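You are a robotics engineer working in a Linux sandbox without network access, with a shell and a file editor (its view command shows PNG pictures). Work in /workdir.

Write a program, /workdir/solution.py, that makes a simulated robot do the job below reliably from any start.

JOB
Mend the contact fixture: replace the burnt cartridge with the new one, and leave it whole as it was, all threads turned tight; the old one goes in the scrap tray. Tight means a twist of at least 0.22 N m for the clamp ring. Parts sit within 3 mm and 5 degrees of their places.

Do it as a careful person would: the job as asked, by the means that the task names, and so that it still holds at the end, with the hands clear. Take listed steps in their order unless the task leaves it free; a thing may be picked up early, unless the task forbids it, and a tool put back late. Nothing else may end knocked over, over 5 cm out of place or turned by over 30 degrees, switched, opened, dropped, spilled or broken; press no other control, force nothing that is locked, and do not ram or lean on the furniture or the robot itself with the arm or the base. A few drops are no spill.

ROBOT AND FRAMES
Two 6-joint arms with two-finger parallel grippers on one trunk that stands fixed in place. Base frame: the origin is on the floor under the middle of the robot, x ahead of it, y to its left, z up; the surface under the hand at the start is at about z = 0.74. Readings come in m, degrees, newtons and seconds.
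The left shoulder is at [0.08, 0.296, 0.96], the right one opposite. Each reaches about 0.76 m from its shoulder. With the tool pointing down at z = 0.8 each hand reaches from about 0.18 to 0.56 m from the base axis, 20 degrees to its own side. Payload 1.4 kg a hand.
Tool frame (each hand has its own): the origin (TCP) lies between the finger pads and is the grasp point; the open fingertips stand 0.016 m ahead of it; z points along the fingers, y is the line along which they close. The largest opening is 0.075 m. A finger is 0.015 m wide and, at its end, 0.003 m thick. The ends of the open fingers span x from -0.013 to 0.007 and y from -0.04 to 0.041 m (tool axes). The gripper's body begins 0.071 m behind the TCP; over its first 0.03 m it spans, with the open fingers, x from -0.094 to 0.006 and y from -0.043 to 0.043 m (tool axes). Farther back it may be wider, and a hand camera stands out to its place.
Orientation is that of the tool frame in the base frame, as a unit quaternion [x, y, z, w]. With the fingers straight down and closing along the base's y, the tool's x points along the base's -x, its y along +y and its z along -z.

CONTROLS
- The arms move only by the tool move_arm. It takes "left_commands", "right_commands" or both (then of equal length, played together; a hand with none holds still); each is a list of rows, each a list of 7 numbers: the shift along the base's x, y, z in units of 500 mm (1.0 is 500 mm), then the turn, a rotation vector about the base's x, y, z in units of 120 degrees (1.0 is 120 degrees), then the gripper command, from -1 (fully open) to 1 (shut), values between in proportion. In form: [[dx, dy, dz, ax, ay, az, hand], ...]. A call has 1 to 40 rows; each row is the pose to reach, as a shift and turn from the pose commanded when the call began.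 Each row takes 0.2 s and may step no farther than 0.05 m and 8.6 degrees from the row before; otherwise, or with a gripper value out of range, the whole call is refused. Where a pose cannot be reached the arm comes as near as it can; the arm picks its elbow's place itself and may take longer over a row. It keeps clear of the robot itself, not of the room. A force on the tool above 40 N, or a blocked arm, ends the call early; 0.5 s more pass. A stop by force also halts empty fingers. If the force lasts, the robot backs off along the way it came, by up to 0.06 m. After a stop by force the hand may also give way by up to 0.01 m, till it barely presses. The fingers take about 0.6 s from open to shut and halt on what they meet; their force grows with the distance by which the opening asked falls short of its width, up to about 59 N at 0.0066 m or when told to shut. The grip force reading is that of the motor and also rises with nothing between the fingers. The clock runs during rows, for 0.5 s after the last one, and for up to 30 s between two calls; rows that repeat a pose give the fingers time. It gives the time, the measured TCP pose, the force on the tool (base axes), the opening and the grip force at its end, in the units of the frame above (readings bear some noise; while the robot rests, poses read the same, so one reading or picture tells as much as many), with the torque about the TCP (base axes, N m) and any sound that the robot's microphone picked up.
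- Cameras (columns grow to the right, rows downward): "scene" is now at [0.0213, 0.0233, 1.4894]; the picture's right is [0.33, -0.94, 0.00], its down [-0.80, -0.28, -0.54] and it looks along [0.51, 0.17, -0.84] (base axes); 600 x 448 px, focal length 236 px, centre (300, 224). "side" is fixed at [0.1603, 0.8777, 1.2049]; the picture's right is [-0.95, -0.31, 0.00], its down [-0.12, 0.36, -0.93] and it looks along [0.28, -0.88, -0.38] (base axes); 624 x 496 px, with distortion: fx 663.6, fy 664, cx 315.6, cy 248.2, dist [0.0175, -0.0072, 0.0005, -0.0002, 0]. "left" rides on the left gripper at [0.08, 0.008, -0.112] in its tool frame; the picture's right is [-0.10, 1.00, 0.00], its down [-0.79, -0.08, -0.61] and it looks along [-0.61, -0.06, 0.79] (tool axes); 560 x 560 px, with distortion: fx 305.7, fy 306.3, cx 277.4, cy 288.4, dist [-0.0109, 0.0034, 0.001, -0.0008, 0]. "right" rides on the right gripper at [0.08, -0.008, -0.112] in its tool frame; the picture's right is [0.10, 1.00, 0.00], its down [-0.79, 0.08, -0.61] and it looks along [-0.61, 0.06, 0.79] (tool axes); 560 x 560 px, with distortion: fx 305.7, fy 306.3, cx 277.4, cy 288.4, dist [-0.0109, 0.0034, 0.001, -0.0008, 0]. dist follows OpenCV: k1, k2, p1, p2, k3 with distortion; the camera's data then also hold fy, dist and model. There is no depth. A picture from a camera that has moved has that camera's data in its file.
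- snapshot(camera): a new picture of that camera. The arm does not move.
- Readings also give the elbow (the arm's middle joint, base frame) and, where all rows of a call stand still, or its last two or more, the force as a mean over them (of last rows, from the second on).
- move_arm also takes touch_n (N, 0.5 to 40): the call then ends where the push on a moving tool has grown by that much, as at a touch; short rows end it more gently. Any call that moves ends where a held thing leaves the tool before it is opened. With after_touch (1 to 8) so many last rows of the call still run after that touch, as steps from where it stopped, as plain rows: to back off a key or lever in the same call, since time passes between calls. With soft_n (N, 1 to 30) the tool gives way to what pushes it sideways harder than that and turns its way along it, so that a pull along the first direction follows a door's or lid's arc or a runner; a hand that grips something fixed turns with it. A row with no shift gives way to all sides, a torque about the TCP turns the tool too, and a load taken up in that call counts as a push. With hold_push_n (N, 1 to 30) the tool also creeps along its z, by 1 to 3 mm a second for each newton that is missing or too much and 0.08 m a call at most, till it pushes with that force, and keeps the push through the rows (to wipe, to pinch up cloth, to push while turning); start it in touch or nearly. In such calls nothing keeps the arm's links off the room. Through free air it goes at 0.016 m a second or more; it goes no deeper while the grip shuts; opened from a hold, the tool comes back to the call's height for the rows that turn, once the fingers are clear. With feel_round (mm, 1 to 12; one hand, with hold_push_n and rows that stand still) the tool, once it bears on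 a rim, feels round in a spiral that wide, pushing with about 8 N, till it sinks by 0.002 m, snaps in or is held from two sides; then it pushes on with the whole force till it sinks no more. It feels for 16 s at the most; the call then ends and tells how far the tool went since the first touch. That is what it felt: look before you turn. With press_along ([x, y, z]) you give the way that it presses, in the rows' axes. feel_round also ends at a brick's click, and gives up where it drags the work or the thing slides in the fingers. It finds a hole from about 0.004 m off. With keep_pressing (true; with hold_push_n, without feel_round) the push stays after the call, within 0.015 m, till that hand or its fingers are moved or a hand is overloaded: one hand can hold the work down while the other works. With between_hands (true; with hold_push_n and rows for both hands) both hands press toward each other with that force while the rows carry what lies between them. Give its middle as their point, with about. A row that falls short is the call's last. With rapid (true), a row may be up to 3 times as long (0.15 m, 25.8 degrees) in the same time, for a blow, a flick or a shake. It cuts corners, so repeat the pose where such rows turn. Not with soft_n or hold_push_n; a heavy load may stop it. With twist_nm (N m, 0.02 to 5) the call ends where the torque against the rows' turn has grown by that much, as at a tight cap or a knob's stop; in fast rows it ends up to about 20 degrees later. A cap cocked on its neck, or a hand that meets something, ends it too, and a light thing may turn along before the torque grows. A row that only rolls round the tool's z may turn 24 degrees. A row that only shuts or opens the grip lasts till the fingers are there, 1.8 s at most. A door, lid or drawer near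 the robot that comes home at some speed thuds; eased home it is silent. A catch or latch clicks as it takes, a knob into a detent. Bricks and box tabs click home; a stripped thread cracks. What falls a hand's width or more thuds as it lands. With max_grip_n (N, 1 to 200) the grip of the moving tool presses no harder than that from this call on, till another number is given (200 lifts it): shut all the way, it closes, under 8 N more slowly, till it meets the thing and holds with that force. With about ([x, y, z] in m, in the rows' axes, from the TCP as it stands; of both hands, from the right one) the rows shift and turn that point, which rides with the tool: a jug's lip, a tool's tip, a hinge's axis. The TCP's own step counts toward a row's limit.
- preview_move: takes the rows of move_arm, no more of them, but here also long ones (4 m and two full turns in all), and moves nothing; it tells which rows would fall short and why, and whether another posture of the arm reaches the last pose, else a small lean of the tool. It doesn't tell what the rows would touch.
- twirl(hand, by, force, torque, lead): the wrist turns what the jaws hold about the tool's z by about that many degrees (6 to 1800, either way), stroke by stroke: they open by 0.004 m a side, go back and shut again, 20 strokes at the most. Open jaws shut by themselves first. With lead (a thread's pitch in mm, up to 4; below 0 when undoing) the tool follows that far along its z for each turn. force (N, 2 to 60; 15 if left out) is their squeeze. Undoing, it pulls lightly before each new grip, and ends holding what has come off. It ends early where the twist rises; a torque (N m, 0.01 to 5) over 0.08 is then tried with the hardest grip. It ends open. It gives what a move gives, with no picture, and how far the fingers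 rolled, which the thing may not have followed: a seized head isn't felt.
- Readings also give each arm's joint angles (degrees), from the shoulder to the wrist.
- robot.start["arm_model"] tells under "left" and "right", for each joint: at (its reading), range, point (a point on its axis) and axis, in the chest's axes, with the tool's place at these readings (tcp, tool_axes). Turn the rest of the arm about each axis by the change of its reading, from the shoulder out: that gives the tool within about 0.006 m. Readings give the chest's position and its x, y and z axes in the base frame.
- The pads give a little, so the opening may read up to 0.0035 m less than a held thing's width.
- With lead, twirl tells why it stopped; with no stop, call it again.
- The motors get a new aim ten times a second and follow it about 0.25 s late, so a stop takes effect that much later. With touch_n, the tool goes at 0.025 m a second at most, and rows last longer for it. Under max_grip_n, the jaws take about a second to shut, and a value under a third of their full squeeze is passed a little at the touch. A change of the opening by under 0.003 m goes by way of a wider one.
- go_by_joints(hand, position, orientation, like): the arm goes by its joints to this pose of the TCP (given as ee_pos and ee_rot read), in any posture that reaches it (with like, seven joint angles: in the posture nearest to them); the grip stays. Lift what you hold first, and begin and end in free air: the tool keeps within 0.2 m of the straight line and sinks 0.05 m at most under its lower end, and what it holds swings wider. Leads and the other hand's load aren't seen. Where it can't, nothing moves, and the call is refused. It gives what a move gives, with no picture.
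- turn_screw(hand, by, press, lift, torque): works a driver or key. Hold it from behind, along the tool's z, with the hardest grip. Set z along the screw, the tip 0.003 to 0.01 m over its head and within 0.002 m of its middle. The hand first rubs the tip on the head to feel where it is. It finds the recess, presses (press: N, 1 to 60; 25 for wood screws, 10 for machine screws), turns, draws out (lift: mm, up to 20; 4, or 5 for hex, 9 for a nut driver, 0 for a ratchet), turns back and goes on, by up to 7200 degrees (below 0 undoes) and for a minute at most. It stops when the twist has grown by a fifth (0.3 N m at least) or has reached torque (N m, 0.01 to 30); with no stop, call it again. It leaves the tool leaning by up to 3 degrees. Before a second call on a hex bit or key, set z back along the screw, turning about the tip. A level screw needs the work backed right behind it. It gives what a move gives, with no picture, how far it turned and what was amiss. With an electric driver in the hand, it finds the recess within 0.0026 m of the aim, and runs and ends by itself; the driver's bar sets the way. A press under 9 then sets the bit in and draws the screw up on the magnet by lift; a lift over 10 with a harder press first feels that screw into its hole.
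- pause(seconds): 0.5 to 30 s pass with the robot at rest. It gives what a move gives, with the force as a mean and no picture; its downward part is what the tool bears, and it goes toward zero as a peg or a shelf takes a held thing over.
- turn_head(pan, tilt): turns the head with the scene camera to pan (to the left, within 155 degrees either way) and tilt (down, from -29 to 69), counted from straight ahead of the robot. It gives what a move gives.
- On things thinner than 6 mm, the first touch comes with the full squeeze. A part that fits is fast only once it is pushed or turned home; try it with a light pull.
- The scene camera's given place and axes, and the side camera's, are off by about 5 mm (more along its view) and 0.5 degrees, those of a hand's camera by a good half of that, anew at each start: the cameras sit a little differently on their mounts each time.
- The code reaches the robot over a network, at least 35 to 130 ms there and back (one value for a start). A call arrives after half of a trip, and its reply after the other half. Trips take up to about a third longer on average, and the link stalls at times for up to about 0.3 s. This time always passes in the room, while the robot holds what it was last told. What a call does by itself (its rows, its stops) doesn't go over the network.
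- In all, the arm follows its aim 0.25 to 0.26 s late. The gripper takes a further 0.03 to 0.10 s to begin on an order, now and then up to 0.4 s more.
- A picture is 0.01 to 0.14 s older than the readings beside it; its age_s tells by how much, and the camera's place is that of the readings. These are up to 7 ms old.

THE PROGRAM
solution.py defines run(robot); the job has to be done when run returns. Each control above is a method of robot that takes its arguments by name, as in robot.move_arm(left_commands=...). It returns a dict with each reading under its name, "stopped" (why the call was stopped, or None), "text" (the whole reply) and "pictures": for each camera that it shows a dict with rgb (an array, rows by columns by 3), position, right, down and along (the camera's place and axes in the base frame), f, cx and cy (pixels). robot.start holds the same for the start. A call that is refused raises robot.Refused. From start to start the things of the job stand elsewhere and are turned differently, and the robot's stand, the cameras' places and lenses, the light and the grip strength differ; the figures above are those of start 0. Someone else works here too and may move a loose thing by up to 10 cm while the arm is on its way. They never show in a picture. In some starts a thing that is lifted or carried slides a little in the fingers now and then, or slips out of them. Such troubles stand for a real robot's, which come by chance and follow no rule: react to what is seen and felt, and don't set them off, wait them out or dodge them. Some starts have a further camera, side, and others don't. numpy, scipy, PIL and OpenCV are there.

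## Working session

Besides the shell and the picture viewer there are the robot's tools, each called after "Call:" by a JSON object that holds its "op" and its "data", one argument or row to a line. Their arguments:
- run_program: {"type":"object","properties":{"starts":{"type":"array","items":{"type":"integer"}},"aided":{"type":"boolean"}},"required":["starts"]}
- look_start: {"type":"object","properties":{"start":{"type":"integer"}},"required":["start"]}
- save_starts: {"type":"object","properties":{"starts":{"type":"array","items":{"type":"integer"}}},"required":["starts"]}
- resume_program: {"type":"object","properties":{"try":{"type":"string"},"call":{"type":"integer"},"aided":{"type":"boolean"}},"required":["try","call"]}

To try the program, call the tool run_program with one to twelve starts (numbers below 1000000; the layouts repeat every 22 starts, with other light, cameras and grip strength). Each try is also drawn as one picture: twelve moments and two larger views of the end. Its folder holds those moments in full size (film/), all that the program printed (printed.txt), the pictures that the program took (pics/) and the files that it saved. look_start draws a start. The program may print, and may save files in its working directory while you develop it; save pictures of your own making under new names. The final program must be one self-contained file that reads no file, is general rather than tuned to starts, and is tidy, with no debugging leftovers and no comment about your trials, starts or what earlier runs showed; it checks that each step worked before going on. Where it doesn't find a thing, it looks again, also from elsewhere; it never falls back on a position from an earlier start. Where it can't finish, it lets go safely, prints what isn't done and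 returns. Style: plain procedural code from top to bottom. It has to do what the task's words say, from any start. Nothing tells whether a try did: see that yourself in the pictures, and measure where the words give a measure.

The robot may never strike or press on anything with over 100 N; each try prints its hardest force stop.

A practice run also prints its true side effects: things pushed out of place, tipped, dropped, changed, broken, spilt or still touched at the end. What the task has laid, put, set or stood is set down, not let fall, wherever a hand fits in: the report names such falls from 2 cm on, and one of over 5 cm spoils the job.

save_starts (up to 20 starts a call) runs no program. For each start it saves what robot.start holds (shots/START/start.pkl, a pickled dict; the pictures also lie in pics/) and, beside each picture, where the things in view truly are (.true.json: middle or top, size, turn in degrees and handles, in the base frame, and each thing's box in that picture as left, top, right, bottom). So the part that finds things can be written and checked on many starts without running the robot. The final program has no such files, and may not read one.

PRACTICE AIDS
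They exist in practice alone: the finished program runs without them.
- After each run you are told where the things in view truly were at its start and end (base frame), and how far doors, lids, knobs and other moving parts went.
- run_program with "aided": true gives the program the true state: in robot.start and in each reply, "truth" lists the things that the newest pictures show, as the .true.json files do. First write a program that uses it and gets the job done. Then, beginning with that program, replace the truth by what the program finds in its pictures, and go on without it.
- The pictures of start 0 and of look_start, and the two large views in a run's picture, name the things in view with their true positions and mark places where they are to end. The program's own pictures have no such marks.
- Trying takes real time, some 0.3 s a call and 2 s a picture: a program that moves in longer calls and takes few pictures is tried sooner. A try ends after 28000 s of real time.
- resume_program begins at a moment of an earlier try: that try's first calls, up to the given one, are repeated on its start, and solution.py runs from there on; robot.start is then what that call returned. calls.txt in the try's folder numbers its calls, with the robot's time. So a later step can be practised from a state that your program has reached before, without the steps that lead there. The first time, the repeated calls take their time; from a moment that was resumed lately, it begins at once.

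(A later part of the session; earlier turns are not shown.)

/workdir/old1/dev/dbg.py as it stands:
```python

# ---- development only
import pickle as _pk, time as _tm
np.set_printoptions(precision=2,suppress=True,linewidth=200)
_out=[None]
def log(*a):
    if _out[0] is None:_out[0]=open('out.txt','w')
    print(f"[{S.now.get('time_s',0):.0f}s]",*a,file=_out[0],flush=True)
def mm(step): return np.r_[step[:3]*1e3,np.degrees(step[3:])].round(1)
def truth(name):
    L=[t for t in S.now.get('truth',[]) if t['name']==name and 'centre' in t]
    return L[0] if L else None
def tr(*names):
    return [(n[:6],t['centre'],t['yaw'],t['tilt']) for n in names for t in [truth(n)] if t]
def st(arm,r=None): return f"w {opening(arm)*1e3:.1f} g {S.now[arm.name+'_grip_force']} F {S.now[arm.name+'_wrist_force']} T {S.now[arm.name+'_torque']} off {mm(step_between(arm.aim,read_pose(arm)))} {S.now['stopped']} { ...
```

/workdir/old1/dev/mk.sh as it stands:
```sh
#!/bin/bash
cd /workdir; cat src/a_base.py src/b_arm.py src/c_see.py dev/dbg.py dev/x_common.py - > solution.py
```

```bash
cd /workdir; ls; wc -l src/* dev/*.sh; cat dev/mk.sh dev/final.sh
```

```text
dev
old1
pics
runs
shots
solution.py
src
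src_v1
start0
v
  132 src/a_base.py
  187 src/b_arm.py
  228 src/c_see.py
  327 src/d_parts.py
  175 src/e_move.py
  593 src/f_job.py
    3 dev/brief.sh
    6 dev/d3.sh
    2 dev/final.sh
    2 dev/mk.sh
    2 dev/rec.sh
 1657 total
#!/bin/bash
cd /workdir; cat src/[a-f]_*.py dev/dbg.py - > solution.py; python -c "import ast;ast.parse(open('/workdir/solution.py').read())"
#!/bin/bash
cd /workdir; cat src/[a-f]_*.py | grep -v '#D$' > solution.py; python -m pyflakes solution.py 2>/dev/null; python -c "import ast;ast.parse(open('/workdir/solution.py').read())"; wc -l solution.py
```

```bash
cd /workdir; cat src/a_base.py src/b_arm.py
```

```text
import types

import cv2
import numpy as np
from scipy.ndimage import map_coordinates
from scipy.spatial.transform import Rotation

UP = np.array([0.0, 0.0, 1.0])
JOINTS = [0, 1, 3, 4, 5, 6]
BENCH = 0.74

S = types.SimpleNamespace()


class Trouble(Exception):
    """A step cannot be finished."""


class Mishap(Trouble):
    """A step went wrong in a way that another try may mend."""


# ---------------------------------------------------------------- poses and cameras

def pose(position, rotation=np.eye(3)):
    T = np.eye(4)
    T[:3, :3], T[:3, 3] = rotation, position
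    return T


def turn(vector):
    """The rotation matrix of a rotation vector in radians."""
    return cv2.Rodrigues(np.asarray(vector, float))[0]


def turn_vector(R):
    return Rotation.from_matrix(R).as_rotvec()


def inverse(T):
    return pose(-T[:3, :3].T @ T[:3, 3], T[:3, :3].T)


def apply(T, points):
    return points @ T[:3, :3].T + T[:3, 3]


def nudged(T, step):
    """T shifted by step[:3] and turned in place by step[3:]."""
    return pose(T[:3, 3] + step[:3], turn(step[3:6]) @ T[:3, :3])


def step_between(A, B):
    return np.r_[B[:3, 3] - A[:3, 3], turn_vector(B[:3, :3] @ A[:3, :3].T)]


def shifted(T, shift):
    return pose(T[:3, 3] + shift, T[:3, :3])


def about(point, vector):
    """The motion that turns by a rotation vector about a point."""
    R = turn(vector)
    return pose(point - R @ point, R)


def unit(v):
    return v / np.linalg.norm(v, axis=-1, keepdims=True)


def level(yaw):
    return np.array([np.cos(np.radians(yaw)), np.sin(np.radians(yaw)), 0.0])


def bearing(v):
    return np.degrees(np.arctan2(v[1], v[0]))


def wrapped(degrees):
    return (degrees + 180) % 360 - 180


def apart(a, b):
    """The distance in plan."""
    return np.linalg.norm((a - b)[..., :2], axis=-1)


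def tilt(T):
    return np.degrees(np.arccos(np.clip(T[2, 2], -1, 1)))


def over(point, height):
    """The point at this height above the bench."""
    return np.array([point[0], point[1], BENCH + height])


def tool_pose(position, yaw, lean):
    """Fingers down, leaning forward by lean degrees toward the heading yaw."""
    R = turn(UP * np.radians(yaw)) @ turn([0, -np.radians(lean), 0]) @ np.diag([-1.0, 1, -1])
    return pose(position, R)


def camera_pose(picture):
    axes = np.array([picture["right"], picture["down"], picture["along"]]).T
    return pose(picture["position"], Rotation.from_matrix(axes).as_matrix())


def lens(picture):
    K = np.array([[picture["f"], 0, picture["cx"]], [0, picture.get("fy", picture["f"]), picture["cy"]], [0, 0, 1.0]])
    return K, np.array(picture.get("dist", np.zeros(5)), float)


def project(picture, camera, points):
    K, (k1, k2, p1, p2, k3) = lens(picture)
    P = (points - camera[:3, 3]) @ camera[:3, :3]
    depth = np.maximum(P[..., 2], 1e-3)
    x, y = np.clip(P[..., 0] / depth, -2, 2), np.clip(P[..., 1] / depth, -2, 2)
    r = x * x + y * y
    return np.stack([K[0, 0] * (x * k + 2 * p1 * x * y + p2 * (r + 2 * x * x)) + K[0, 2],
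                     K[1, 1] * (y * k + p1 * (r + 2 * y * y) + 2 * p2 * x * y) + K[1, 2]], -1)


def rays(picture, camera, pixels):
    flat = cv2.undistortPoints(np.asarray(pixels, float).reshape(-1, 1, 2), *lens(picture))[:, 0]
    return unit(np.c_[flat, np.ones(len(flat))]) @ camera[:3, :3].T


def at_height(picture, camera, pixels, z):
    """Where the rays through the pixels meet the level z."""
    d = rays(picture, camera, pixels)
    return camera[:3, 3] + d * ((z - camera[2, 3]) / np.minimum(d[:, 2], -1e-3))[:, None]


# ---------------------------------------------------------------- the arms

def read_pose(arm):
    return pose(S.now[arm.name + "_ee_pos"], Rotation.from_quat(S.now[arm.name + "_ee_rot"]).as_matrix())


def read_joints(arm):
    return np.radians(S.now[arm.name + "_joint angles"])[JOINTS]


def opening(arm):
    return S.now[arm.name + "_gripper_width"]


def slipped(arm):
    return arm.held is not None and opening(arm) < min(arm.held.width, arm.held.height) - 0.005


def new_arm(name):
    model, picture = S.now["arm_model"][name], S.robot.start["pictures"][name]
    chest = pose(S.now["chest position"], np.array(S.now["chest axes"]).T)
    arm = types.SimpleNamespace(name=name, side=1 if name == "left" else -1, grip=-1.0, held=None, sightings=[],
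                                errors=np.zeros(9), play=np.zeros(6), sag=np.zeros(6), white=None)
    arm.axes = unit(np.array(model["axis"])[JOINTS]) @ chest[:3, :3].T
    arm.points = apply(chest, np.array(model["point"])[JOINTS])
    arm.rest, arm.limits = np.radians(model["at"])[JOINTS], np.radians(model["range"])[JOINTS]
    arm.rest_pose = chest @ pose(model["tcp"], Rotation.from_matrix(np.array(model["tool_axes"]).T).as_matrix())
    arm.aim = arm.reading = arm.pose = read_pose(arm)
    arm.mount = arm.given_mount = inverse(arm.aim) @ camera_pose(picture)
    return arm


def other(arm):
    return S.left if arm is S.right else S.right


def outward(arm, point):
    """The heading from the shoulder to a point."""
    return bearing(point - arm.points[0])


def forward(arm, q):
    """The tool's pose at these joint angles, and its Jacobian."""
    T, axes, points = np.eye(4), [], []
    for axis, point, angle in zip(arm.axes, arm.points, q - arm.rest):
        axes.append(T[:3, :3] @ axis)
        points.append(apply(T, point))
        T = T @ about(point, axis * angle)
    T = T @ arm.rest_pose
    return T, np.vstack([np.cross(axes, T[:3, 3] - np.array(points)).T, np.array(axes).T])


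def joints_for(arm, T):
    """The joint angles for a pose, and whether they reach it."""
    q = np.array([np.radians(outward(arm, T[:3, 3])) * arm.axes[0][2], 0.6, 1.4, 0.8, np.pi / 2, 0])
    for _ in range(30):
        at, J = forward(arm, q)
        miss = step_between(at, T)
        if np.abs(miss).max() < 2e-5:
            return q, True
        step = np.linalg.solve(J.T @ J + 1e-5 * np.eye(6), J.T @ miss)
        q = np.clip(q + step * min(1, 0.4 / np.abs(step).max()), *arm.limits.T)
    return q, False


def strain(arm, T):
    """How hard a pose is for the arm: 0 with the elbow half bent and the hand clear of the trunk, endless out of reach."""
    q, reached = joints_for(arm, T)
    elbow = np.degrees(q[2])
    if not reached or elbow < 35 or np.abs(q[:, None] - arm.limits).min() < 0.1:
        return np.inf
    wrist, camera, tool = apply(T, np.array([(-0.044, 0, -0.24), arm.mount[:3, 3], (0, 0, 0)]))[:, 0]
    return max(65 - elbow, elbow - 140, 0) + 2000 * max(0.23 - wrist, 0.18 - camera, 0.24 - tool, 0)


def distortion(arm, q, errors):
    """The motion from the tool's pose as read to its true pose."""
    return pose(errors[6:]) @ forward(arm, q + errors[:6])[0] @ inverse(forward(arm, q)[0])


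def note_reading(arm, reading):
    """Keeps the true poses of the tool and of what it holds up to date."""
    arm.reading = reading
    arm.pose = nudged(distortion(arm, read_joints(arm), arm.errors) @ reading, arm.play)
    if arm.held:
        arm.held.place = arm.pose @ arm.in_hand


def aim_for(arm, T):
    """The pose to command so that the tool truly gets to T."""
    T = nudged(T, -arm.play)
    q = joints_for(arm, shifted(T, -arm.errors[6:]))[0] - arm.errors[:6]
    return nudged(inverse(distortion(arm, q, arm.errors)) @ T, arm.sag)


def learn_errors(arm, truth):
    """Fits the joints' offsets to all sightings; what is left of the newest is the joints' play."""
    q = read_joints(arm)
    unlike = [sighting for sighting in arm.sightings if np.abs(sighting[0] - q).max() > 0.06]
    arm.sightings = unlike[-24:] + [(q, arm.reading, truth)]
    weights = 1 / np.array([0.0015] * 3 + [0.005] * 3)
    prior = 1 / np.array([0.035] * 6 + [0.015, 0.015, 0.008])
    for _ in range(2):
        rows, misses = [np.diag(prior)], [-arm.errors * prior]
        for angles, read, seen in arm.sightings:
            rows.append(np.c_[forward(arm, angles + arm.errors[:6])[1], np.eye(6)[:, :3]] * weights[:, None])
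            misses.append(step_between(distortion(arm, angles, arm.errors) @ read, seen) * weights)
        arm.errors = arm.errors + np.linalg.lstsq(np.vstack(rows), np.concatenate(misses), rcond=None)[0]
    arm.play = step_between(distortion(arm, q, arm.errors) @ arm.reading, truth)
    note_reading(arm, arm.reading)


def eased(count):
    share = np.arange(1, count + 1) / count
    return share - 0.3 * np.sin(2 * np.pi * share) / (2 * np.pi)


def between(A, B, stride=0.025, swing=6.0):
    """Poses from A (left out) to B, eased at both ends."""
    step = step_between(A, B)
    rows = 1.3 * max(np.linalg.norm(step[:3]) / stride, np.degrees(np.linalg.norm(step[3:])) / swing, 0.1)
    return [nudged(A, step * share) for share in eased(int(np.ceil(rows)))]


def shaken(arm, aim):
    """Poses that swing each joint less and less about its place, which frees it from its friction."""
    q, reached = joints_for(arm, aim)
    if not reached:
        return [aim]
    back = inverse(forward(arm, q)[0])
    swing = np.radians([0.5, 0.5, 0.6, 0.7, 0.7, 0.7])
    shares = [1, -0.88, 0.77, -0.67, 0.58, -0.5, 0.42, -0.34, 0.25, -0.15]
    return [forward(arm, q + swing * share)[0] @ back @ aim for share in shares] + [aim]


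def send(arm, aims, **options):
    """One call through commanded poses; gives why it was stopped, if it was."""
    steps = [step_between(arm.aim, aim) for aim in aims]
    rows = [[*map(float, s[:3] / 0.5), *map(float, np.degrees(s[3:]) / 120), arm.grip] for s in steps]
    dev_rows(arm, rows)  #D
    try:
        reply = S.robot.move_arm(**{arm.name + "_commands": rows}, **options)
    except S.robot.Refused as refusal:
        raise Mishap(f"a move was refused ({refusal})") from refusal
    S.now.update(reply)
    for each in (S.left, S.right):
        note_reading(each, read_pose(each))
    arm.aim = arm.reading if reply["stopped"] else aims[-1]
    dev_sent(arm, aims, options, reply)  #D
    if "out of reach" in reply["text"] and not reply["stopped"]:
        arm.aim = nudged(arm.reading, arm.sag)
        raise Mishap(f"the {arm.name} arm fell short of a pose")
    return reply["stopped"]


def play(arm, aims, **options):
    """Takes the tool through commanded poses, and minds that nothing stops it or slips away."""
    for first in range(0, len(aims), 40):
        stopped = send(arm, aims[first:first + 40], **options)
        if slipped(arm):
            raise Mishap(f"the {arm.held.name} slipped out of the fingers")
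        if stopped:
            raise Mishap(f"the {arm.name} arm was {stopped}")


def move(arm, *goals, stride=0.025, settle=False):
    """Takes the tool through true poses."""
    aims = [arm.aim]
    for goal in goals:
        aims += between(aims[-1], aim_for(arm, goal), stride)
    play(arm, aims[1:] + (shaken(arm, aims[-1]) if settle else []))
    if settle:
        arm.sag += 0.6 * (np.clip(step_between(arm.reading, arm.aim), -0.012, 0.012) - arm.sag)


def set_jaws(arm, width, force=200):
    """Opens or shuts the fingers, and waits till they are there or press on something."""
    width = min(width, 0.075)
    arm.grip = float(1 - 2 * width / 0.075)
    for _ in range(5):
        stopped = send(arm, [arm.aim] * 2, max_grip_n=force)
        pressing = opening(arm) > width and S.now[arm.name + "_grip_force"] > 0.7 * min(force, 45)
        dev_log("  jaws", st(arm)) if not (pressing or abs(opening(arm) - width) < 0.004) else None  #D
        if not stopped and (pressing or abs(opening(arm) - width) < 0.004):
            return
```

```bash
cd /workdir; cat src/c_see.py src/e_move.py
```

```text
# ---------------------------------------------------------------- fitting outlines to pictures

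def segment(a, b, count, bright):
    """Points on a straight edge, with its direction and the way toward its brighter side."""
    a, b = np.array(a, float), np.array(b, float)
    share = (np.arange(count)[:, None] + 0.5) / count
    return np.stack([a + (b - a) * share, np.tile(unit(b - a), (count, 1)), np.tile(bright, (count, 1))], 1)


def circle(centre, radius, count, brighter=1):
    angle = np.arange(count) * 2 * np.pi / count
    out = np.c_[np.cos(angle), np.sin(angle), 0 * angle]
    return np.stack([centre + radius * out, np.cross(UP, out), out * brighter], 1)


def placed(T, edges):
    return np.stack([apply(T, edges[:, 0]), edges[:, 1] @ T[:3, :3].T, edges[:, 2] @ T[:3, :3].T], 1)


def in_picture(picture, camera, edges):
    """The edge points' pixels and their normals there."""
    pixels = project(picture, camera, edges[:, 0])
    along = project(picture, camera, edges[:, 0] + 1e-4 * edges[:, 1]) - pixels
    across = project(picture, camera, edges[:, 0] + 1e-4 * edges[:, 2]) - pixels
    normals = np.c_[-along[:, 1], along[:, 0]] / (np.linalg.norm(along, axis=1, keepdims=True) + 1e-12)
    return pixels, normals * np.sign((normals * across).sum(1, keepdims=True))


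def sample(image, pixels):
    return map_coordinates(image, [pixels[..., 1], pixels[..., 0]], order=1, mode="nearest")


def find_edges(image, pixels, normals, reach):
    """Where along each normal a grey image rises most or a colour image changes most, and by how much."""
    offsets = np.arange(-reach - 1, reach + 1.01, 0.5)
    at = pixels[:, None] + normals[:, None] * offsets[:, None]
    profile = np.stack([sample(layer, at) for layer in np.moveaxis(np.atleast_3d(image), 2, 0)], -1)
    slope = profile[:, 2:] - profile[:, :-2]
    slope = slope[..., 0] if image.ndim == 2 else np.linalg.norm(slope, axis=2)
    best, row = np.argmax(slope[:, 1:-1], 1) + 1, np.arange(len(pixels))
    before, peak, after = slope[row, best - 1], slope[row, best], slope[row, best + 1]
    fine = np.clip(0.5 * (before - after) / np.minimum(before - 2 * peak + after, -1e-6), -1, 1)
    return pixels + normals * (offsets[best + 1] + 0.5 * fine)[:, None], peak * ((peak >= before) & (peak >= after))


def best_shifts(image, pixels, normals, reach, cap, count=1, blur=2.0):
    """The shifts in the picture that lay an outline best on the image's edges."""
    soft = cv2.GaussianBlur(image, (0, 0), blur)
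    gx, gy = cv2.Sobel(soft, -1, 1, 0) / 8, cv2.Sobel(soft, -1, 0, 1) / 8
    steps = np.arange(-reach, reach + 1, 2)
    shifts = np.stack(np.meshgrid(steps, steps), -1).reshape(-1, 2)
    at = np.round(pixels + shifts[:, None]).astype(int)
    x, y = np.clip(at[..., 0], 0, image.shape[1] - 1), np.clip(at[..., 1], 0, image.shape[0] - 1)
    score = np.clip(gx[y, x] * normals[:, 0] + gy[y, x] * normals[:, 1], -cap, cap).sum(1)
    best = []
    for _ in range(count):
        best.append(shifts[score.argmax()])
        score[np.abs(shifts - best[-1]).max(1) < 8] = -np.inf
    return best


def refine(misses, softness):
    """The step that makes the misses least. Outliers are discounted, but not the last six, which hold the guess."""
    step = np.zeros(6)
    base = misses(step)
    slopes = np.array([(misses(1e-5 * e) - base) / 1e-5 for e in np.eye(6)]).T
    for round_number in range(8):
        weights = 1 / np.sqrt(1 + ((base + slopes @ step) / (softness * (3 if round_number < 2 else 1))) ** 2)
        weights[-6:] = 1
        step = np.linalg.lstsq(slopes * weights[:, None], -base * weights, rcond=None)[0]
    return step


# ---------------------------------------------------------------- views from the hands

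def gripper_hulls(arm, width=None):
    """Convex pieces of a gripper in its tool frame: two for each finger, then its body and its camera."""
    half, hulls = (width or opening(arm)) / 2, []
    tip = [(0.007, 0, 0.014), (0.007, 0.002, 0.014), (0.0076, 0.005, -0.008), (-0.0085, 0, 0.013), (-0.02, 0, -0.005)]
    root = [(0.0076, 0, -0.01), (0.0076, 0.005, -0.01), (0.0076, 0.027, -0.062), (0.0076, 0, -0.07), (-0.093, 0, -0.06), (-0.02, 0, -0.005)]
    for side in (1, -1):
        hulls += [np.array([(x, side * (half + y), z) for x, y, z in corners]) for corners in (tip, root)]
    box = np.array([(x, y, z) for x in (-1, 1) for y in (-1, 1) for z in (-1, 1)])
    return hulls + [box * [0.05, 0.055, 0.025] + [-0.044, 0, -0.096], box * 0.013 + apply(arm.given_mount, -0.013 * UP)]


def gripper_mask(view):
    """The pixels that a gripper hides, with the picture's border."""
    arm, picture = view.arm, view.picture
    mask = np.zeros(view.rgb.shape[:2], np.uint8)
    own = [apply(arm.pose, hull) for hull in gripper_hulls(arm)[:4]]
    for hull in own + [apply(other(arm).pose, hull) for hull in gripper_hulls(other(arm))]:
        if apply(inverse(view.camera), hull)[:, 2].min() > 0.02:
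            cv2.fillConvexPoly(mask, cv2.convexHull(np.round(project(picture, view.camera, hull)).astype(np.int32)), 1)
    mask[int(project(picture, arm.mount, np.array([0.007, 0, -0.058]))[1]):] = 1
    mask[[0, -1]] = mask[:, [0, -1]] = 1
    return cv2.dilate(mask, np.ones((7, 7), np.uint8)).astype(np.float32)


def new_view(arm):
    reply = S.robot.snapshot(camera=arm.name)
    dev_snapped(reply)  #D
    picture = reply["pictures"][arm.name]
    note_reading(arm, camera_pose(picture) @ inverse(arm.given_mount))
    view = types.SimpleNamespace(arm=arm, picture=picture, camera=arm.pose @ arm.mount, sure=False)
    view.rgb = cv2.GaussianBlur(picture["rgb"].astype(np.float32), (0, 0), 0.6)
    view.mask = gripper_mask(view)
    return view


def behind_cylinder(points, eye, T, radius, low, high):
    """Which points a cylinder about the z axis of T hides from the eye."""
    P, E = apply(inverse(T), points), apply(inverse(T), eye)
    d = E - P
    a, b, c = (d[:, :2] ** 2).sum(1) + 1e-12, (d[:, :2] * P[:, :2]).sum(1), (P[:, :2] ** 2).sum(1) - radius ** 2
    root = np.sqrt(np.maximum(b * b - a * c, 0))
    ends = (np.array([[low], [high]]) - P[:, 2]) / np.where(np.abs(d[:, 2]) < 1e-9, 1e-9, d[:, 2])
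    entry = np.maximum(np.maximum((-b - root) / a, ends.min(0)), 0)
    return entry < np.minimum(np.minimum((-b + root) / a, ends.max(0)), 1)


def in_sight(view, camera, points, without=None):
    """Which points nothing known hides."""
    seen = sample(view.mask, project(view.picture, camera, points)) < 0.1
    cylinders = [(S.fix, 0.0175, 0.033, 0.0493)] + ([(S.fix, 0.026, 0.007, 0.033)] if without else [])
    for part in S.parts:
        if part is not without and part.place is not None:
            cylinders += [(part.place, radius + 0.001, low, high) for radius, low, high in part.solids]
    for cylinder in cylinders:
        seen &= ~behind_cylinder(points, camera[:3, 3], *cylinder)
    return seen


def finger_edges(width):
    edges = []
    for side in (1, -1):
        def y(beyond):
            return side * (width / 2 + beyond)
        edges += [segment((0.0071, y(0.0006), 0.0132), (0.0071, y(0.002), 0.0132), 4, (0, 0, 1)),
                  segment((0.0071, y(0.00174), 0.014), (0.0076, y(0.00424), -0.002), 10, (0, side, 0)),
                  segment((0.0076, y(0.00718), -0.016), (0.0076, y(0.01552), -0.036), 12, (0, side, 0)),
                  segment((-0.0085, y(-0.00046), 0.010), (-0.0337, y(0.00067), -0.02), 12, (0, -side, 0))]
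    return np.vstack(edges)


def fit_mount(view):
    """Where the camera truly sits on the gripper, from the outline of the open fingers, and how well that fits."""
    picture, given = view.picture, view.arm.given_mount
    image, edges = 40 * np.log(view.rgb.mean(2) + 15), finger_edges(opening(view.arm))
    shift = best_shifts(image, *in_picture(picture, given, edges), 22, 2.0)[0]
    mount = shifted(given, -given[:3, :2] @ shift * 0.13 / picture["f"])
    for reach in (8, 5, 3, 2):
        pixels, normals = in_picture(picture, mount, edges)
        found, steep = find_edges(image, pixels, normals, reach)

        def misses(step):
            off = ((project(picture, nudged(mount, step), edges[:, 0]) - found) * normals).sum(1)
            return np.r_[off[steep > 5], step_between(given, nudged(mount, step)) * 100]
        step = refine(misses, reach / 4)
        share = (np.abs(misses(step)[:-6]) < 0.8).sum() / len(edges)
        mount = nudged(mount, step)
    return mount, share


def fixture_edges(view, camera, with_marks):
    """The edge points of the fixture's plate, screws and label that the camera sees."""
    eye, edges = apply(inverse(S.fix), camera[:3, 3]), []
    for sign in (1, -1):
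        x, z = (0.0376, 0) if sign * eye[0] > 0.038 else (0.03787, 0.007)
        edges.append(segment((sign * x, -0.045, z), (sign * x, 0.045, z), 30, (sign, 0, 0)))
        y, z = (0.04764, 0) if sign * eye[1] > 0.048 else (0.04782, 0.007)
        edges.append(segment((-0.035, sign * y, z), (0.035, sign * y, z), 24, (0, sign, 0)))
    if with_marks:
        edges += [circle(np.array([x, y, 0.0089]), 0.004, 12, -1) for x in (-0.027, 0.027) for y in (-0.037, 0.037)]
    low = np.vstack(edges)
    way = low[:, 0] + (eye - low[:, 0]) * np.linspace(0.01, 0.4, 40)[:, None, None]
    edges = [low[~((np.abs(way[..., :2]) < 0.0235).all(2) & (way[..., 2] < 0.034)).any(0)]]
    if with_marks and eye[0] < -0.06:
        x, y, z0, z1 = -0.02208, 0.01925, 0.01303, 0.02811
        edges += [segment((x, -0.018, z0), (x, 0.018, z0), 12, (0, 0, 1)), segment((x, -0.018, z1), (x, 0.018, z1), 12, (0, 0, -1)),
                  segment((x, y, 0.015), (x, y, 0.026), 5, (0, -1, 0)), segment((x, -y, 0.015), (x, -y, 0.026), 5, (0, 1, 0))]
    edges = placed(S.fix, np.vstack(edges))
    return edges[in_sight(view, camera, edges[:, 0])]


def fit_fixture(view, rough):
    """The camera's pose by the fixture's outline, with the number and the share of the edge points that fit."""
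    picture, image, guess = view.picture, view.rgb.mean(2), view.camera
    weights = np.repeat([40, 15] if rough else [200, 80], 3)
    edges, best = fixture_edges(view, guess, False), (guess, 0, 0)
    if len(edges) < 25:
        return best
    pixels, normals = in_picture(picture, guess, edges)
    for shift in best_shifts(np.log(image + 10), pixels, normals, 60 if rough else 16, 0.1, 3, 2.5):
        before, after = rays(picture, guess, [pixels.mean(0), pixels.mean(0) + shift])
        fit = nudged(guess, np.r_[0, 0, 0, np.cross(after, before)])
        for window in (9, 7, 5, 3, 2, 1.5)[0 if rough else 2:]:
            edges = fixture_edges(view, fit, window <= 5)
            at, across = in_picture(picture, fit, edges)
            found, steep = find_edges(image, at, across, window)

            def misses(step):
                off = ((project(picture, nudged(fit, step), edges[:, 0]) - found) * across).sum(1)
                return np.r_[off[steep > 3], step_between(guess, nudged(fit, step)) * weights]
            step = refine(misses, window / 5)
            count = (np.abs(misses(step)[:-6]) < 0.7).sum()
            fit = nudged(fit, step)
        if count > best[1]:
            best = fit, count, count / len(edges)
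        if best[2] > 0.85:
            break
    return best


def look(arm):
    """A new view. Where the fixture shows in it, that tells where the hand truly is."""
    view = new_view(arm)
    camera, count, share = fit_fixture(view, len(arm.sightings) < 3)
    dev_look(view, camera, count, share)  #D
    view.sure = count >= 80 and share > 0.72
    if view.sure:
        view.camera = camera
        learn_errors(arm, camera @ inverse(arm.mount))
        view.mask = gripper_mask(view)
    dev_keep(view)  #D
    return view


# ---------------------------------------------------------------- moving among the things

def gripper_points(arm, width=None, count=12):
    """Points all over a gripper in its tool frame, so many from corner to corner."""
    lines = [np.linspace(a, b, count) for hull in gripper_hulls(arm, width) for number, a in enumerate(hull) for b in hull[:number]]
    return np.unique(np.vstack(lines), axis=0)


def travel(arm, goal, settle=False):
    """Takes the tool to a goal, no higher over the things on its way than it has to."""
    points = gripper_points(arm, count=3)
    if arm.held:
        load = np.vstack([body(arm.held, arm.in_hand), arm.in_hand[:3, 3]])
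        points = np.vstack([points, load, load - 0.008 * UP @ arm.pose[:3, :3]])
    for height in np.arange(min(arm.pose[2, 3], goal[2, 3]), BENCH + 0.3, 0.006):
        A, B = (shifted(T, UP * max(height - T[2, 3], 0)) for T in (arm.pose, goal))
        if room(np.vstack([apply(T, points) for T in [A] + between(A, B, 0.012)]), arm.held) > 0.016:
            break
    corners = [A] * int(A[2, 3] > arm.pose[2, 3] + 0.001) + [B] * int(B[2, 3] > goal[2, 3] + 0.001)
    move(arm, *corners, goal, stride=0.018 if arm.held else 0.03, settle=settle)


def glide(arm, goal):
    """Straight to a goal in short moves, each of which makes up for what the arm trailed before."""
    start, way, lag = arm.pose, step_between(arm.pose, goal), np.zeros(6)
    count = int(np.ceil(np.linalg.norm(way[:3]) / 0.007))
    for number in range(1, count + 1):
        target = nudged(start, way * number / count)
        move(arm, nudged(target, lag), stride=0.006)
        dev_note("glide", arm, target)  #D
        lag = np.clip(lag + 0.6 * step_between(arm.pose, target), -0.007, 0.007)


def bear_down(arm, farthest):
    """Lowers the tool till it, or what it holds, bears lightly on something."""
    lowest = arm.pose[2, 3] - farthest
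    while arm.pose[2, 3] > lowest:
        before = arm.reading[2, 3]
        play(arm, between(arm.aim, shifted(arm.aim, -0.004 * UP), 0.003))
        if arm.reading[2, 3] - arm.aim[2, 3] > 0.008 and before - arm.reading[2, 3] < 0.001:
            return
    raise Mishap(f"the {arm.name} hand found nothing to bear on")


def go_home(arm):
    travel(arm, tool_pose([0.3, arm.side * 0.3, BENCH + 0.21], -arm.side * 15, 15))


def go_watch(arm):
    """Puts a hand where its camera sees the fixture from the side."""
    heading = outward(arm, S.fix[:3, 3])
    travel(arm, tool_pose(over(S.fix[:3, 3] - 0.15 * level(heading), 0.14), heading, 35))


def viewpoint(arm, point, heading, best_lean):
    """A pose from which a hand's camera sees a point closely and clear of the fingers."""
    options = []
    for lean in (10, 20, 30, 40, 50):
        for distance in (0.17, 0.21, 0.25):
            T = tool_pose(point, heading, lean) @ pose(distance * np.array([0.27, 0, -0.96]) - arm.mount[:3, 3])
            risk = 3000 * max(0.025 - room(apply(T, gripper_points(arm, count=3))), 0)
            options.append((min(strain(arm, T), 100) + risk + 0.5 * abs(lean - best_lean) + 100 * distance, T))
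    return min(options, key=lambda option: option[0])[1]


def grasp_pose(part, heading, lean, place=None):
    point = apply(part.place if place is None else place, UP * part.grasp)
    return tool_pose(point - 0.004 * level(heading), heading, lean)


def carrying_pose(arm, point):
    """The tool's pose that has the held part over a point as it is to stand there."""
    T = pose(point) @ arm.stance @ inverse(arm.in_hand)
    return about(point, UP * np.radians(outward(arm, point) + arm.swing + 90 - bearing(T[:3, 1]))) @ T


def times_tried(part, T):
    """How often the part has been gripped at much like this pose of the tool."""
    return sum(np.linalg.norm(step_between(T, before) / np.repeat([0.02, 0.25], 3)) < 1 for before in part.tried)


def choose_grip(part, goal, arms):
    """The hand, heading and lean with which a part is best taken from where it is to a goal."""
    options = []
    for arm in arms:
        fingers = gripper_points(arm, part.width + 0.03)
        for lean in (22, 27, 32, 38, 44, 50):
            there = grasp_pose(part, outward(arm, goal), lean, pose(goal))
            cost = lean + max(strain(arm, there), strain(arm, shifted(there, 0.04 * UP))) + 20 * apart(goal, arm.points[0])
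            for swing in (0, 20, -20, 40, -40, 60, -60) if cost < np.inf else ():
                heading = outward(arm, part.place[:3, 3]) + swing
                T = grasp_pose(part, heading, lean)
                sight = np.linspace(apply(part.place, UP * 0.008), (T @ arm.mount)[:3, 3], 20)
                effort = max(strain(arm, T), strain(arm, shifted(T, 0.05 * UP))) + 0.1 * abs(swing) + 10 * times_tried(part, T)
                risk = 3000 * max(0.012 - room(apply(T, fingers), part), 0) + 8 * (room(sight, part) < 0.004)
                options.append((cost + effort + risk, arm, heading, lean))
    if not options or min(option[0] for option in options) == np.inf:
        raise Trouble(f"the {part.name} is out of reach")
    return min(options, key=lambda option: option[0])[1:]


def righting_grips(arm, part):
    """The grips that a hand can take on a fallen part: a cost, the heading, the lean, the pose, and the width to span."""
    axis, out, grips = part.place[:3, 2], outward(arm, middle(part)), []
    for heading in bearing(axis) + np.arange(0, 360, 90) if abs(axis[2]) < 0.9 else out + np.arange(-90, 91, 30):
        across = abs(axis @ level(heading + 90)) < 0.5
        width, point = (2 * part.radius, apply(part.place, UP * part.pinch)) if across else (part.height, middle(part))
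        fingers = gripper_points(arm, width + 0.014)
        for lean in range(-38, 53, 6):
            T = tool_pose(point, heading, lean) @ pose(-0.008 * UP)
            depth = point[2] - apply(T, gripper_hulls(arm)[0])[:, 2].min()
            while depth > 0 and room(apply(T, fingers), part) < 0.0005:
                T, depth = shifted(T, 0.001 * UP), depth - 0.001
            if depth > 0:
                effort = max(strain(arm, T), strain(arm, shifted(T, 0.05 * UP))) + 40 * apart(point, arm.points[0])
                risk = 15000 * max(0.005 - depth, 0) + 3000 * max(0.006 - room(apply(T, fingers), part, False), 0)
                grips.append((effort + risk + 20 * times_tried(part, T), heading, lean, T, width))
    return [each for each in grips if each[0] < np.inf]


def choose_righting(part):
    """The hand, pose and width of the grip that gets a fallen part nearest to standing; the attitude and swing to put it down in.

    A part that cannot be stood up at once is best laid with its top toward the arm.
    """
    options = []
    for arm in (S.left, S.right):
        for cost, heading, lean, T, width in righting_grips(arm, part):
            pitch = np.degrees(np.arctan2(part.place[:3, 2] @ level(heading), part.place[2, 2]))
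            changes = [0] if width == part.height else wrapped(pitch - np.array([0, part.lying, -part.lying]))
            for change in changes:
                attitude = turn(-T[:3, 1] * np.radians(change)) @ part.place[:3, :3]
                for swing in (-85, 0, 85):
                    roll = abs(swing - wrapped(heading - outward(arm, middle(part))))
                    left_to_do = 0 if attitude[2, 2] > 0.9 else 50 + 20 * attitude[:, 2] @ level(heading - swing)
                    awkward = 0.2 * max(abs(lean - 7), abs(lean + change - 7)) + 0.03 * roll + 10 * (width == part.height)
                    if roll < 135 and (-45 <= lean + change <= 58 if swing else 10 <= lean + change <= 35):
                        options.append((cost + left_to_do + awkward, arm, T, width, attitude, swing))
    if not options:
        raise Trouble(f"the fingers cannot get at the {part.name}")
    return min(options, key=lambda option: option[0])[1:]


def ready_to_stand(part, T):
    """Whether a part at a pose stands, or lies so that a hand can come at it from its top to stand it up."""
    goal = tool_pose(apply(T, UP * part.pinch) + 0.006 * UP, bearing(-T[:3, 2]), 50)
    return tilt(T) < 15 or (room(apply(goal, gripper_points(S.left, part.width + 0.02, 6)), part, False) > 0.01
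                            and min(strain(arm, goal) for arm in (S.left, S.right)) < 5)


def free_spot(arm):
    """A clear place for the held part on the bench in front of the fixture."""
    part, centre, options, usable = arm.held, S.fix[:3, 3], [], []
    fingers = gripper_points(arm, part.width + 0.03, 6)
    loose = [middle(each) for each in S.parts if each.place is not None and not each.seated and each is not part]
    for x in np.arange(centre[0] - 0.06, 0.29, -0.02):
        for y in centre[1] + np.arange(-0.3, 0.31, 0.02):
            point = over([x, y], 0)
            gaps = (room(point[None] + 0.002 * UP, part, False) - 0.03,
                    room(apply(carrying_pose(arm, point), fingers), part, False),
                    min([apart(point, place) for place in loose] + [1]) - 0.065)
            aside = abs(outward(arm, point) - outward(arm, centre))
            cramped = max(0.3 - apart(point, arm.points[0]), apart(point, arm.points[0]) - 0.48, 0)
            if min(gaps) > 0.005:
                options.append((apart(point, centre) + 0.001 * aside + 5 * (max(0.03 - min(gaps), 0) + cramped), x, y))
    for _, *point in sorted(options):
        if all(strain(arm, carrying_pose(arm, over(point, height))) < 15 for height in (0, 0.05)):
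            usable.append(over(point, 0))
            if ready_to_stand(part, carrying_pose(arm, usable[-1]) @ arm.in_hand):
                return usable[-1]
    if not usable:
        raise Trouble(f"there is no place for the {part.name}")
    return usable[0]
```

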